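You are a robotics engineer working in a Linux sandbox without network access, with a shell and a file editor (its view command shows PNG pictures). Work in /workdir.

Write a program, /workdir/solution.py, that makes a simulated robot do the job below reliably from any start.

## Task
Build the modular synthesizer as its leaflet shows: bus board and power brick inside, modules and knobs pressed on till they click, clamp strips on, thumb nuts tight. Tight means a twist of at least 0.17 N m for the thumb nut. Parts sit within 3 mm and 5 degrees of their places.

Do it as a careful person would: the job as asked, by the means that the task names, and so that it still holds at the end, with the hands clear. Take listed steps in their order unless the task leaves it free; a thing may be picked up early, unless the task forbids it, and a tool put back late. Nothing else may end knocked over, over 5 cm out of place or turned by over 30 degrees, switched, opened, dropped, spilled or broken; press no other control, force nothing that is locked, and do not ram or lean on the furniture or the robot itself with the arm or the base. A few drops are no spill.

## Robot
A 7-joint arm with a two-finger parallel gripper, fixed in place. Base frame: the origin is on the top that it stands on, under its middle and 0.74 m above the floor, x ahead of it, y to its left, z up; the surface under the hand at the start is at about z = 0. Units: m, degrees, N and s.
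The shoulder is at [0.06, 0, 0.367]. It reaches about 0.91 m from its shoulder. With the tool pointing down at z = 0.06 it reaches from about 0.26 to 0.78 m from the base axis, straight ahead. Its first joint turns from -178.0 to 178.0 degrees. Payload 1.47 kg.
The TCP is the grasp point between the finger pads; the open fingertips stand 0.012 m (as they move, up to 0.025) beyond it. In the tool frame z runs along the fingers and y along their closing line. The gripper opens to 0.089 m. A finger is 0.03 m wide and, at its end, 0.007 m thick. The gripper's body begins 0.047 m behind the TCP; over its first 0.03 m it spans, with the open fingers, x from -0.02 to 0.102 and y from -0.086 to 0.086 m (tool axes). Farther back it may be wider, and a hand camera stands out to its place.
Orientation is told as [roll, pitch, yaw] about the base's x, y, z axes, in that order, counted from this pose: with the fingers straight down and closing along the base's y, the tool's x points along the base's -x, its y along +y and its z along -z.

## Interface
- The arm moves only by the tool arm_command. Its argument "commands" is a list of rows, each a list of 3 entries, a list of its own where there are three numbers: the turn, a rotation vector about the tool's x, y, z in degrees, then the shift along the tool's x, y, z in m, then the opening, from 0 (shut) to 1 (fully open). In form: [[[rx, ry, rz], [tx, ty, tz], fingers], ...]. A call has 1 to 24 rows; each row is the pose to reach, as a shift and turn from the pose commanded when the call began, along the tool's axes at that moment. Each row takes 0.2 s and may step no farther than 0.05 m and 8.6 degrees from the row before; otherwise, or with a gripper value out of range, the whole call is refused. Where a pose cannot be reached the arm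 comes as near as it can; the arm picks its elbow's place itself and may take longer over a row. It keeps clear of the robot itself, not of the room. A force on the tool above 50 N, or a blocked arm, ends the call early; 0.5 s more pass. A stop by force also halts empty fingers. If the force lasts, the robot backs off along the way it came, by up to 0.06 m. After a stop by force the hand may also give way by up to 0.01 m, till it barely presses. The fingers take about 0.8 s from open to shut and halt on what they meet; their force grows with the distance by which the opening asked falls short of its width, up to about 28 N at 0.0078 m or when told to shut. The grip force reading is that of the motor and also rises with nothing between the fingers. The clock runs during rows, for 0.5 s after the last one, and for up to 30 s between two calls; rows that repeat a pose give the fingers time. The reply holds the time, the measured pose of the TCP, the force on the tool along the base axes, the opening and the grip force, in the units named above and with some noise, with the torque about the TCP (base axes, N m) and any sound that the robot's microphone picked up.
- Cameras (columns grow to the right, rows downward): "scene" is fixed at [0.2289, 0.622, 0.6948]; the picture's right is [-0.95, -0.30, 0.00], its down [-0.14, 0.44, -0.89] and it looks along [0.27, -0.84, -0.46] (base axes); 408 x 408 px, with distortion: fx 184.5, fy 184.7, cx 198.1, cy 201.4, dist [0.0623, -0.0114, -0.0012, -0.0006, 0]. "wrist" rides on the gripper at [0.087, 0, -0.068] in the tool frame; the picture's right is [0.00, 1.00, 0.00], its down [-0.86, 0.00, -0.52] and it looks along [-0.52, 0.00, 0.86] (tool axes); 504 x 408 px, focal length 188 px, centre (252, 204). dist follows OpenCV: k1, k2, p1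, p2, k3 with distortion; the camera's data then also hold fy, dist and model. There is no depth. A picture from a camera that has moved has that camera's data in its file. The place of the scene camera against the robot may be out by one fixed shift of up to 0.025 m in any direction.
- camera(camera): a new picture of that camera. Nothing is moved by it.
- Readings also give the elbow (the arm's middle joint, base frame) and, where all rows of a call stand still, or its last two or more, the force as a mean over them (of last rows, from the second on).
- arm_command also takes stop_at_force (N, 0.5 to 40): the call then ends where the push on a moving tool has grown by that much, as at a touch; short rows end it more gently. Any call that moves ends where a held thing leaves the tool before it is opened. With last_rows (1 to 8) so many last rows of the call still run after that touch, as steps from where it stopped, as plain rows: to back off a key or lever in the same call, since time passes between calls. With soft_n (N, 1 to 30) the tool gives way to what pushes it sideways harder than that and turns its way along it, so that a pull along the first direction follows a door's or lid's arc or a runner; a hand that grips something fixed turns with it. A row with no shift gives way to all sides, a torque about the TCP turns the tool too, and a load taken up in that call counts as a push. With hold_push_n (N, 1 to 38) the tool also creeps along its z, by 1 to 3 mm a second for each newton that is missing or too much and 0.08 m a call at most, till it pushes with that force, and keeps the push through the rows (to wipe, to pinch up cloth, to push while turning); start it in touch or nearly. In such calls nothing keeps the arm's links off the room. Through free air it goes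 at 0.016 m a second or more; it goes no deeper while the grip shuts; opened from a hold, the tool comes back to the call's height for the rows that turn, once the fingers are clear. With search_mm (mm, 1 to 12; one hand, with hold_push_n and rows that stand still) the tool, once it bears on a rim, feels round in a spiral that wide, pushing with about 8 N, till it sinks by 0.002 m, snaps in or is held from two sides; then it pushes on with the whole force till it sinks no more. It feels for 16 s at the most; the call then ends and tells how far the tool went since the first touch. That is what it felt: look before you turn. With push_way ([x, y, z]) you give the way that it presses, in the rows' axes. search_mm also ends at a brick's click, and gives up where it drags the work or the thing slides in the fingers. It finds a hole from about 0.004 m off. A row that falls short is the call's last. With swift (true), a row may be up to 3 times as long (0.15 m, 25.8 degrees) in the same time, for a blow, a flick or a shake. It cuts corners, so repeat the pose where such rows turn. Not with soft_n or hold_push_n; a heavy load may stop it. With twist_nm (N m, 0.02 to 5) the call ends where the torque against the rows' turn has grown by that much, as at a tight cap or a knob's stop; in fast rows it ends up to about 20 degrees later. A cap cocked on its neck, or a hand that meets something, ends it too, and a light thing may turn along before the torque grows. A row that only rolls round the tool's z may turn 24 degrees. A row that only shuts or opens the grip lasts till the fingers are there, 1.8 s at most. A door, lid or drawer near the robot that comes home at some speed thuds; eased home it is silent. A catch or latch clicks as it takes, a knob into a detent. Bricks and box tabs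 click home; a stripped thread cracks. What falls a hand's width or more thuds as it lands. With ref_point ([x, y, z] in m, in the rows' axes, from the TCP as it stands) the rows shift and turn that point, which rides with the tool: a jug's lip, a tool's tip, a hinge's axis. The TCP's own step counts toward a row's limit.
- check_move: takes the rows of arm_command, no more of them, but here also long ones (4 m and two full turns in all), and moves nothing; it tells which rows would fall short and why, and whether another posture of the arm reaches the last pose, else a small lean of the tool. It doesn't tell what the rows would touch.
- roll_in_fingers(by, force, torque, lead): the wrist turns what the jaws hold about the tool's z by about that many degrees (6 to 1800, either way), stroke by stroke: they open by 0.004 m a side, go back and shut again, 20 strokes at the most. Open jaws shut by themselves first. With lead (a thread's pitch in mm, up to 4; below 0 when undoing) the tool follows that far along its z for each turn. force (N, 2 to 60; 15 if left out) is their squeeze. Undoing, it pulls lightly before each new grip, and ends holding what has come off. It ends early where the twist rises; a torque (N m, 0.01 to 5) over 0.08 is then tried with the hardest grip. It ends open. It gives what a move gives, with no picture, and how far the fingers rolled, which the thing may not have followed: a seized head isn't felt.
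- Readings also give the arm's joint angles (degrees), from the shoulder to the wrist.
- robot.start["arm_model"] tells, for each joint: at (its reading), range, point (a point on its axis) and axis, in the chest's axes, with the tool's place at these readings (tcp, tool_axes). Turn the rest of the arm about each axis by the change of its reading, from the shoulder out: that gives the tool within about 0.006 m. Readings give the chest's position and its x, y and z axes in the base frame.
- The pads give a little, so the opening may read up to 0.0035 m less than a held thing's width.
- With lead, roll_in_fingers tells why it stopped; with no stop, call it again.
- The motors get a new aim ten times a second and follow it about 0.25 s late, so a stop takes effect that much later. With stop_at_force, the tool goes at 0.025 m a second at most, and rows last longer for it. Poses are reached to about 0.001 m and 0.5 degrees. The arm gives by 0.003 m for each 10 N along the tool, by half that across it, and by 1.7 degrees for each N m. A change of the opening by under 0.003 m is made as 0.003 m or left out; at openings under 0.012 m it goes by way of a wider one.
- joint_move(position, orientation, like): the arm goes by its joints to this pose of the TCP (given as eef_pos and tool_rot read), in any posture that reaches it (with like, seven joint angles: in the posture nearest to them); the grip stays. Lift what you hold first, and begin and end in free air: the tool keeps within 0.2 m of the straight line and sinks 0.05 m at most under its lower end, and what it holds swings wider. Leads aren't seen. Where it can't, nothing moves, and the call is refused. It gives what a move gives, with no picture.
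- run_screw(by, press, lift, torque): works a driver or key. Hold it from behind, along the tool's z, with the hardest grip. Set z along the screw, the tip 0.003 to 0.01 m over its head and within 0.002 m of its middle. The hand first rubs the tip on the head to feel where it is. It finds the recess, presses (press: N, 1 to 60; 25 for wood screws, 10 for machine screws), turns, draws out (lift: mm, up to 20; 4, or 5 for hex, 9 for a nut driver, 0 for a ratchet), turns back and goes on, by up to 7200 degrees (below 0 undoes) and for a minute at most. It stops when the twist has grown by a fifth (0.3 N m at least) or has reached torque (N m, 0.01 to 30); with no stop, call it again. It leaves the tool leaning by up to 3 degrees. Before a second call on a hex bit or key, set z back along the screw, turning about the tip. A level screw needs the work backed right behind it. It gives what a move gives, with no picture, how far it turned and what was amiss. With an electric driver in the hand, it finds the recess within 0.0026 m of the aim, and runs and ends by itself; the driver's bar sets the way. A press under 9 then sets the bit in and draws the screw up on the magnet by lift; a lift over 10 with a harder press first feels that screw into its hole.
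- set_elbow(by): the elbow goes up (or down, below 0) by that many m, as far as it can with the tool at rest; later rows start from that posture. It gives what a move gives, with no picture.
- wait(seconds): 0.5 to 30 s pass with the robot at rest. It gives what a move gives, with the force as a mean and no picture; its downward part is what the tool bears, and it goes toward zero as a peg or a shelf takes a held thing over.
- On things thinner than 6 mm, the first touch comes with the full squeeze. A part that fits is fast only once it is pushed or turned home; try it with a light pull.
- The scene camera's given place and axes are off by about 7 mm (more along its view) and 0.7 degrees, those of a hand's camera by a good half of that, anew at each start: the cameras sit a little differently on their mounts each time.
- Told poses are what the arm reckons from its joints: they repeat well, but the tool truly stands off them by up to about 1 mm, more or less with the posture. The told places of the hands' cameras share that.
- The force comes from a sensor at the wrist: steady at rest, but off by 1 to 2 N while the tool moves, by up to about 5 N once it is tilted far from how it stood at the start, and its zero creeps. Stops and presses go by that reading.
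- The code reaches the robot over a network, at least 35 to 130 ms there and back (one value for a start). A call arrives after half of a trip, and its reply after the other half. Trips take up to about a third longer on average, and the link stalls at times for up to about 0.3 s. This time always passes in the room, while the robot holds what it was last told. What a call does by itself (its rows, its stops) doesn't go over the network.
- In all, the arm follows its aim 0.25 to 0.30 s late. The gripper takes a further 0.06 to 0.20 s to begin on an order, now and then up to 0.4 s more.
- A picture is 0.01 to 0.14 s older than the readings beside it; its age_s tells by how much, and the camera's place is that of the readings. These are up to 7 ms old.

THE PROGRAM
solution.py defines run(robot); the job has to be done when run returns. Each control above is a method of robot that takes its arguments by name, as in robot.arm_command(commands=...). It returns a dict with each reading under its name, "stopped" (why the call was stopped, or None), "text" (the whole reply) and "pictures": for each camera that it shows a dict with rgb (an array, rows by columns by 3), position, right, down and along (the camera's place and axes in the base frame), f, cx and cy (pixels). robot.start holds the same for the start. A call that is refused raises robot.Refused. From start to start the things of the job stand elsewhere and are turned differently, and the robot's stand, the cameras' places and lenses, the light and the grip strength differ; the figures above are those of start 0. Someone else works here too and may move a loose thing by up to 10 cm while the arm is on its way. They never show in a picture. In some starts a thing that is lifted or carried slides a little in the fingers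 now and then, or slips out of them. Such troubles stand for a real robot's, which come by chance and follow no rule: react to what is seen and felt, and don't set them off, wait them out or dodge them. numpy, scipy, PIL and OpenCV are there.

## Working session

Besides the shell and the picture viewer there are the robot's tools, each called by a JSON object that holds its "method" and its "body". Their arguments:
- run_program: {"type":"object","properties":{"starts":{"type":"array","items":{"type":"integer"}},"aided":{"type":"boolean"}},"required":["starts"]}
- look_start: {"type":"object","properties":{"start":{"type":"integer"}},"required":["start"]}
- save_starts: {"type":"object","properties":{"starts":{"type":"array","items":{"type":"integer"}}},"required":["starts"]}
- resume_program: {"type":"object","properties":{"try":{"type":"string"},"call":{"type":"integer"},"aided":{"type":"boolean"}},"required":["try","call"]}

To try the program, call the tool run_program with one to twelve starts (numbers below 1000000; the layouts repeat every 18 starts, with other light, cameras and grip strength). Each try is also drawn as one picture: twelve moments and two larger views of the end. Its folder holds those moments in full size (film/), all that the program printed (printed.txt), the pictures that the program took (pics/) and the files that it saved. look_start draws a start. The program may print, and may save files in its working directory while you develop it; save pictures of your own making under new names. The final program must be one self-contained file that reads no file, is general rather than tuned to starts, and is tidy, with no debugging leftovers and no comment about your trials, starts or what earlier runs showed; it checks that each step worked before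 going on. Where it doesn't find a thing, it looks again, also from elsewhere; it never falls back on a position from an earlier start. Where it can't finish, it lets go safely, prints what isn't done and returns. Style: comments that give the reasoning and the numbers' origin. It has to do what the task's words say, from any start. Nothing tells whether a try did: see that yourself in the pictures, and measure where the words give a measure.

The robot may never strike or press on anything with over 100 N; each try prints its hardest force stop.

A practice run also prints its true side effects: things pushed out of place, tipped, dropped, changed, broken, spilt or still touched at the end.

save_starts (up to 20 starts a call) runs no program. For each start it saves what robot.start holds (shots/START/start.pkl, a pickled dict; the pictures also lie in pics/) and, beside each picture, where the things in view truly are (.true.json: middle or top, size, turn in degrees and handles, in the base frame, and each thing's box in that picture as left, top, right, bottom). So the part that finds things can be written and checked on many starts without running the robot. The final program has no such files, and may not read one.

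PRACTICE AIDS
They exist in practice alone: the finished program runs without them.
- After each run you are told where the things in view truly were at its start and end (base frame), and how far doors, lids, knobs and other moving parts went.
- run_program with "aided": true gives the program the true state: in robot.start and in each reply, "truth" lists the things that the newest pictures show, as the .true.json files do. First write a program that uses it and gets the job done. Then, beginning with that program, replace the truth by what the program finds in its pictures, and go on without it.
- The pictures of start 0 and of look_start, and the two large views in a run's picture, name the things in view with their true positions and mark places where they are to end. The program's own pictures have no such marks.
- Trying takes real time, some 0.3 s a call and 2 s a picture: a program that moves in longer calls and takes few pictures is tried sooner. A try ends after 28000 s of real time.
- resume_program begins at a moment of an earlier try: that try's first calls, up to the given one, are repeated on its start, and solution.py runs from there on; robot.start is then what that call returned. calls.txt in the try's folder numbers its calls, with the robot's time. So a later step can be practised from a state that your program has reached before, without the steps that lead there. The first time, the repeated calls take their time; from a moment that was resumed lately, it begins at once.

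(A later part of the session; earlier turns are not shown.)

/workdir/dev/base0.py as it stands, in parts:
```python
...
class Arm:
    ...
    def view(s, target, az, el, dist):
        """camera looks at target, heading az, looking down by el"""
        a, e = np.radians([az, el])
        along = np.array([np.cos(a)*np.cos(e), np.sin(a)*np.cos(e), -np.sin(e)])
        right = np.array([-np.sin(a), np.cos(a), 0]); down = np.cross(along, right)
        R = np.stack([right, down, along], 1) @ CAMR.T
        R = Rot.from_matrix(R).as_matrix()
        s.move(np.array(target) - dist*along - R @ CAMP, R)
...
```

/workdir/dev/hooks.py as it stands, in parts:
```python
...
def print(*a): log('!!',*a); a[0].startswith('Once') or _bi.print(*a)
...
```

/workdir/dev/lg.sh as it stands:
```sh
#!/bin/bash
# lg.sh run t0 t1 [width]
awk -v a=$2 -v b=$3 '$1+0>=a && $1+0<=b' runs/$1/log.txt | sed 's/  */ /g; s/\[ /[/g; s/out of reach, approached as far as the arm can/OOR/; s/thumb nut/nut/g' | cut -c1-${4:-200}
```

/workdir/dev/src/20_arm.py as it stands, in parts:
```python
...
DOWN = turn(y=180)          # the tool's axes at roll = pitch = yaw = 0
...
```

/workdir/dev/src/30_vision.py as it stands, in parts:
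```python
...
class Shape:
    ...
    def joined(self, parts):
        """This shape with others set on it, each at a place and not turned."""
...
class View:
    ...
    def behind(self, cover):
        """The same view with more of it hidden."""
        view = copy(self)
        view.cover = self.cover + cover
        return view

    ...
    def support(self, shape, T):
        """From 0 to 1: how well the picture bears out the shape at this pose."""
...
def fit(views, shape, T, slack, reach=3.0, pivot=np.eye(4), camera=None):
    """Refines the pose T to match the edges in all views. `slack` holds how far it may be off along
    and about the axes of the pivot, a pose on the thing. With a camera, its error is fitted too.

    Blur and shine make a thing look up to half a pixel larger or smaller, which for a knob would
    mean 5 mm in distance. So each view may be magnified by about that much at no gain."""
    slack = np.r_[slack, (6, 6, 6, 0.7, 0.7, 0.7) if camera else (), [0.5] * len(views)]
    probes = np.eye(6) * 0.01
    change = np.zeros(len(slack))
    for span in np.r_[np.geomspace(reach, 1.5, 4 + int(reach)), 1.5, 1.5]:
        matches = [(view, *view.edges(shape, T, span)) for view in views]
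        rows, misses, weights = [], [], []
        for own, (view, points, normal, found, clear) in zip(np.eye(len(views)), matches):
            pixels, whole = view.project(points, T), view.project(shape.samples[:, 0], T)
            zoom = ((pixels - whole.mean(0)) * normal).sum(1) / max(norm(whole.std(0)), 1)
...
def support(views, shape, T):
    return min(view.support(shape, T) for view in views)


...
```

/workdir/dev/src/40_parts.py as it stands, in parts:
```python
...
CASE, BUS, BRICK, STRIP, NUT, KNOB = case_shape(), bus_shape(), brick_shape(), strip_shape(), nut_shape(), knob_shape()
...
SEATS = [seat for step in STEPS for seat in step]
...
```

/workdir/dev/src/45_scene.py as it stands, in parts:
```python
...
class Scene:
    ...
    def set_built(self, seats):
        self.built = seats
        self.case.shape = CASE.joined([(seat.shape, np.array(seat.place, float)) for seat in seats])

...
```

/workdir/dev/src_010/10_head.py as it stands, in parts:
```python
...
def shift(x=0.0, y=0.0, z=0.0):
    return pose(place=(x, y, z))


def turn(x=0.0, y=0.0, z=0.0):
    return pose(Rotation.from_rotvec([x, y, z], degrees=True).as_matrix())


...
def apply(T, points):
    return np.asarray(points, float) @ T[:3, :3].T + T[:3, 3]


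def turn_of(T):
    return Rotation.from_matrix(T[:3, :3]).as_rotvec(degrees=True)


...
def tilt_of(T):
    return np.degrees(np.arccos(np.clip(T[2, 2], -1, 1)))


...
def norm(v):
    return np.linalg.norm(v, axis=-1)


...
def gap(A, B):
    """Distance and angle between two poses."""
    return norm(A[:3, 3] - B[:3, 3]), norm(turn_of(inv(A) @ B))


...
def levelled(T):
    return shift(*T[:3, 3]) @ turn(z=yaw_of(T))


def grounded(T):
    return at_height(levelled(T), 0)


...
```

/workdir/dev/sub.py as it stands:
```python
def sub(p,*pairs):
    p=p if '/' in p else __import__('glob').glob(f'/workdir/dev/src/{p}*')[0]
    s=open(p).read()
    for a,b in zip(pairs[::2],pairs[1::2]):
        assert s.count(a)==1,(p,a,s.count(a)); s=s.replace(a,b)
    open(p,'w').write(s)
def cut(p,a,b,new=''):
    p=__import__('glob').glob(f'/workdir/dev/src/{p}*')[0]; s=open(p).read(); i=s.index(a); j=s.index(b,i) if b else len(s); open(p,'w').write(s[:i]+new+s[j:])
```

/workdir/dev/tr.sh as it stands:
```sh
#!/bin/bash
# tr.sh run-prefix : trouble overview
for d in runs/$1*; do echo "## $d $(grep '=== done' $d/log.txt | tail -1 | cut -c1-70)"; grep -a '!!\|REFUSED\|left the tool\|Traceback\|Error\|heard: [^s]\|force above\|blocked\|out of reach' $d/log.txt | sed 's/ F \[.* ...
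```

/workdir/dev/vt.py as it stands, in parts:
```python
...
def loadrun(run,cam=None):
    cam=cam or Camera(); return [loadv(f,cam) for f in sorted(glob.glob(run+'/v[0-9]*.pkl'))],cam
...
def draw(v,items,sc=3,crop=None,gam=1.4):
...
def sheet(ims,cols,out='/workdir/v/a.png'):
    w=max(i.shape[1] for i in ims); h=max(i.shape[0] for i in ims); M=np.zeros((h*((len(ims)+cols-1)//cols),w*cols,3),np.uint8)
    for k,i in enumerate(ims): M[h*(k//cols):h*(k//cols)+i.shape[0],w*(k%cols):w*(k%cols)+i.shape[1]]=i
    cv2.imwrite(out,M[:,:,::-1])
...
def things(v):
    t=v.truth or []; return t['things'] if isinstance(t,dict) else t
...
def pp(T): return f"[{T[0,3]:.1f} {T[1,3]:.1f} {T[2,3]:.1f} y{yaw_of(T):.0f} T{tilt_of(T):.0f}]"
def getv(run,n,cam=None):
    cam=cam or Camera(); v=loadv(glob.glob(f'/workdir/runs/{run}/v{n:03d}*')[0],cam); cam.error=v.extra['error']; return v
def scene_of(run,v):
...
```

{"method": "run_program", "body": {"starts": [18,22], "aided": true}}

```text
start 18: the program ran to its end; ended at 1630 s after 493 calls; force stops 0; side effects: none; picture: runs/011_start18/film.png
truly, at the start (base frame, m): synthesizer case middle [0.474, -0.163, 0.034], turned 135.0 degrees; bus board middle [0.68, 0.005, 0.016], turned -38.0 degrees; power brick middle [0.711, -0.249, 0.013], turned -166.0 degrees; clamp strip middle [0.608, -0.056, 0.022], turned 142.0 degrees; clamp strip middle [0.579, -0.093, 0.022], turned 142.0 degrees; red oscillator module middle [0.776, -0.28, 0.026], turned 135.0 degrees; blue filter module middle [0.676, -0.38, 0.026], turned 135.0 degrees; yellow envelope module middle [0.622, -0.327, 0.026], turned 135.0 degrees; white mixer module middle [0.83, -0.334, 0.026], turned 135.0 degrees; green delay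 module middle [0.73, -0.434, 0.026], turned 135.0 degrees; thumb nut middle [0.309, -0.033, 0.011], turned 135.0 degrees; thumb nut middle [0.274, 0.002, 0.011], turned 135.0 degrees; thumb nut middle [0.238, 0.038, 0.011], turned 135.0 degrees; thumb nut middle [0.203, 0.073, 0.011], turned 135.0 degrees; encoder knob middle [0.387, 0.045, 0.013], turned 135.0 degrees; encoder knob middle [0.351, 0.08, 0.013], turned 135.0 degrees
truly, at the end (base frame, m): synthesizer case middle [0.472, -0.163, 0.034], turned 135.0 degrees; bus board middle [0.454, -0.181, 0.019], turned -45.0 degrees; power brick middle [0.491, -0.145, 0.017], turned -45.0 degrees; clamp strip middle [0.431, -0.204, 0.053], turned 135.0 degrees; clamp strip middle [0.514, -0.122, 0.053], turned 135.0 degrees; red oscillator module middle [0.53, -0.221, 0.05], turned 135.0 degrees; blue filter module middle [0.501, -0.192, 0.05], turned 135.0 degrees; yellow envelope module middle [0.472, -0.163, 0.05], turned 135.0 degrees; white mixer module middle [0.415, -0.105, 0.05], turned 135.0 degrees; green delay module middle [0.443, -0.134, 0.05], turned 134.0 degrees; thumb nut middle [0.599, -0.209, 0.064], turned 113.0 degrees; thumb nut middle [0.517, -0.291, 0.064], turned 42.0 degrees; thumb nut middle [0.427, -0.036, 0.064], turned 164.0 degrees; thumb nut middle [0.345, -0.117, 0.064], turned 103.0 degrees; encoder knob middle [0.553, -0.198, 0.06], turned -136.0 degrees; encoder knob middle [0.477, -0.215, 0.06], turned 162.0 degrees
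The synthesizer is built.

start 22: the program ran to its end; ended at 1594 s after 469 calls; force stops 0; side effects: none; picture: runs/011_start22/film.png
truly, at the start (base frame, m): synthesizer case middle [0.22, -0.35, 0.034], turned 90.0 degrees; bus board middle [0.46, -0.436, 0.017], turned 73.0 degrees; power brick middle [0.346, -0.587, 0.013], turned 11.0 degrees; clamp strip middle [0.404, -0.328, 0.022], turned 87.0 degrees; clamp strip middle [0.357, -0.326, 0.022], turned 87.0 degrees; red oscillator module middle [0.361, -0.653, 0.026], turned 87.0 degrees; blue filter module middle [0.219, -0.647, 0.026], turned 87.0 degrees; yellow envelope module middle [0.045, -0.567, 0.022], turned -161.0 degrees; white mixer module middle [0.357, -0.729, 0.026], turned 87.0 degrees; green delay module middle [0.215, -0.723, 0.026], turned 87.0 degrees; thumb nut middle [0.195, -0.142, 0.011], turned 90.0 degrees; thumb nut middle [0.195, -0.092, 0.011], turned 90.0 degrees; thumb nut middle [0.195, -0.042, 0.011], turned 90.0 degrees; thumb nut middle [0.195, 0.008, 0.011], turned 90.0 degrees; encoder knob middle [0.305, -0.142, 0.013], turned 90.0 degrees; encoder knob middle [0.305, -0.092, 0.013], turned 90.0 degrees
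truly, at the end (base frame, m): synthesizer case middle [0.218, -0.349, 0.034], turned 91.0 degrees; bus board middle [0.192, -0.35, 0.019], turned 91.0 degrees; power brick middle [0.243, -0.349, 0.017], turned 91.0 degrees; clamp strip middle [0.161, -0.351, 0.053], turned 91.0 degrees; clamp strip middle [0.276, -0.348, 0.053], turned 91.0 degrees; red oscillator module middle [0.219, -0.431, 0.05], turned 91.0 degrees; blue filter module middle [0.219, -0.39, 0.05], turned 91.0 degrees; yellow envelope module middle [0.218, -0.349, 0.05], turned 91.0 degrees; white mixer module middle [0.217, -0.268, 0.05], turned 91.0 degrees; green delay module middle [0.217, -0.308, 0.05], turned 91.0 degrees; thumb nut middle [0.278, -0.47, 0.064], turned 8.0 degrees; thumb nut middle [0.158, -0.228, 0.064], turned -13.0 degrees; thumb nut middle [0.162, -0.472, 0.064], turned -61.0 degrees; thumb nut middle [0.274, -0.226, 0.064], turned -76.0 degrees; encoder knob middle [0.184, -0.309, 0.06], turned -179.0 degrees; encoder knob middle [0.184, -0.268, 0.06], turned -90.0 degrees
The synthesizer is built.
```

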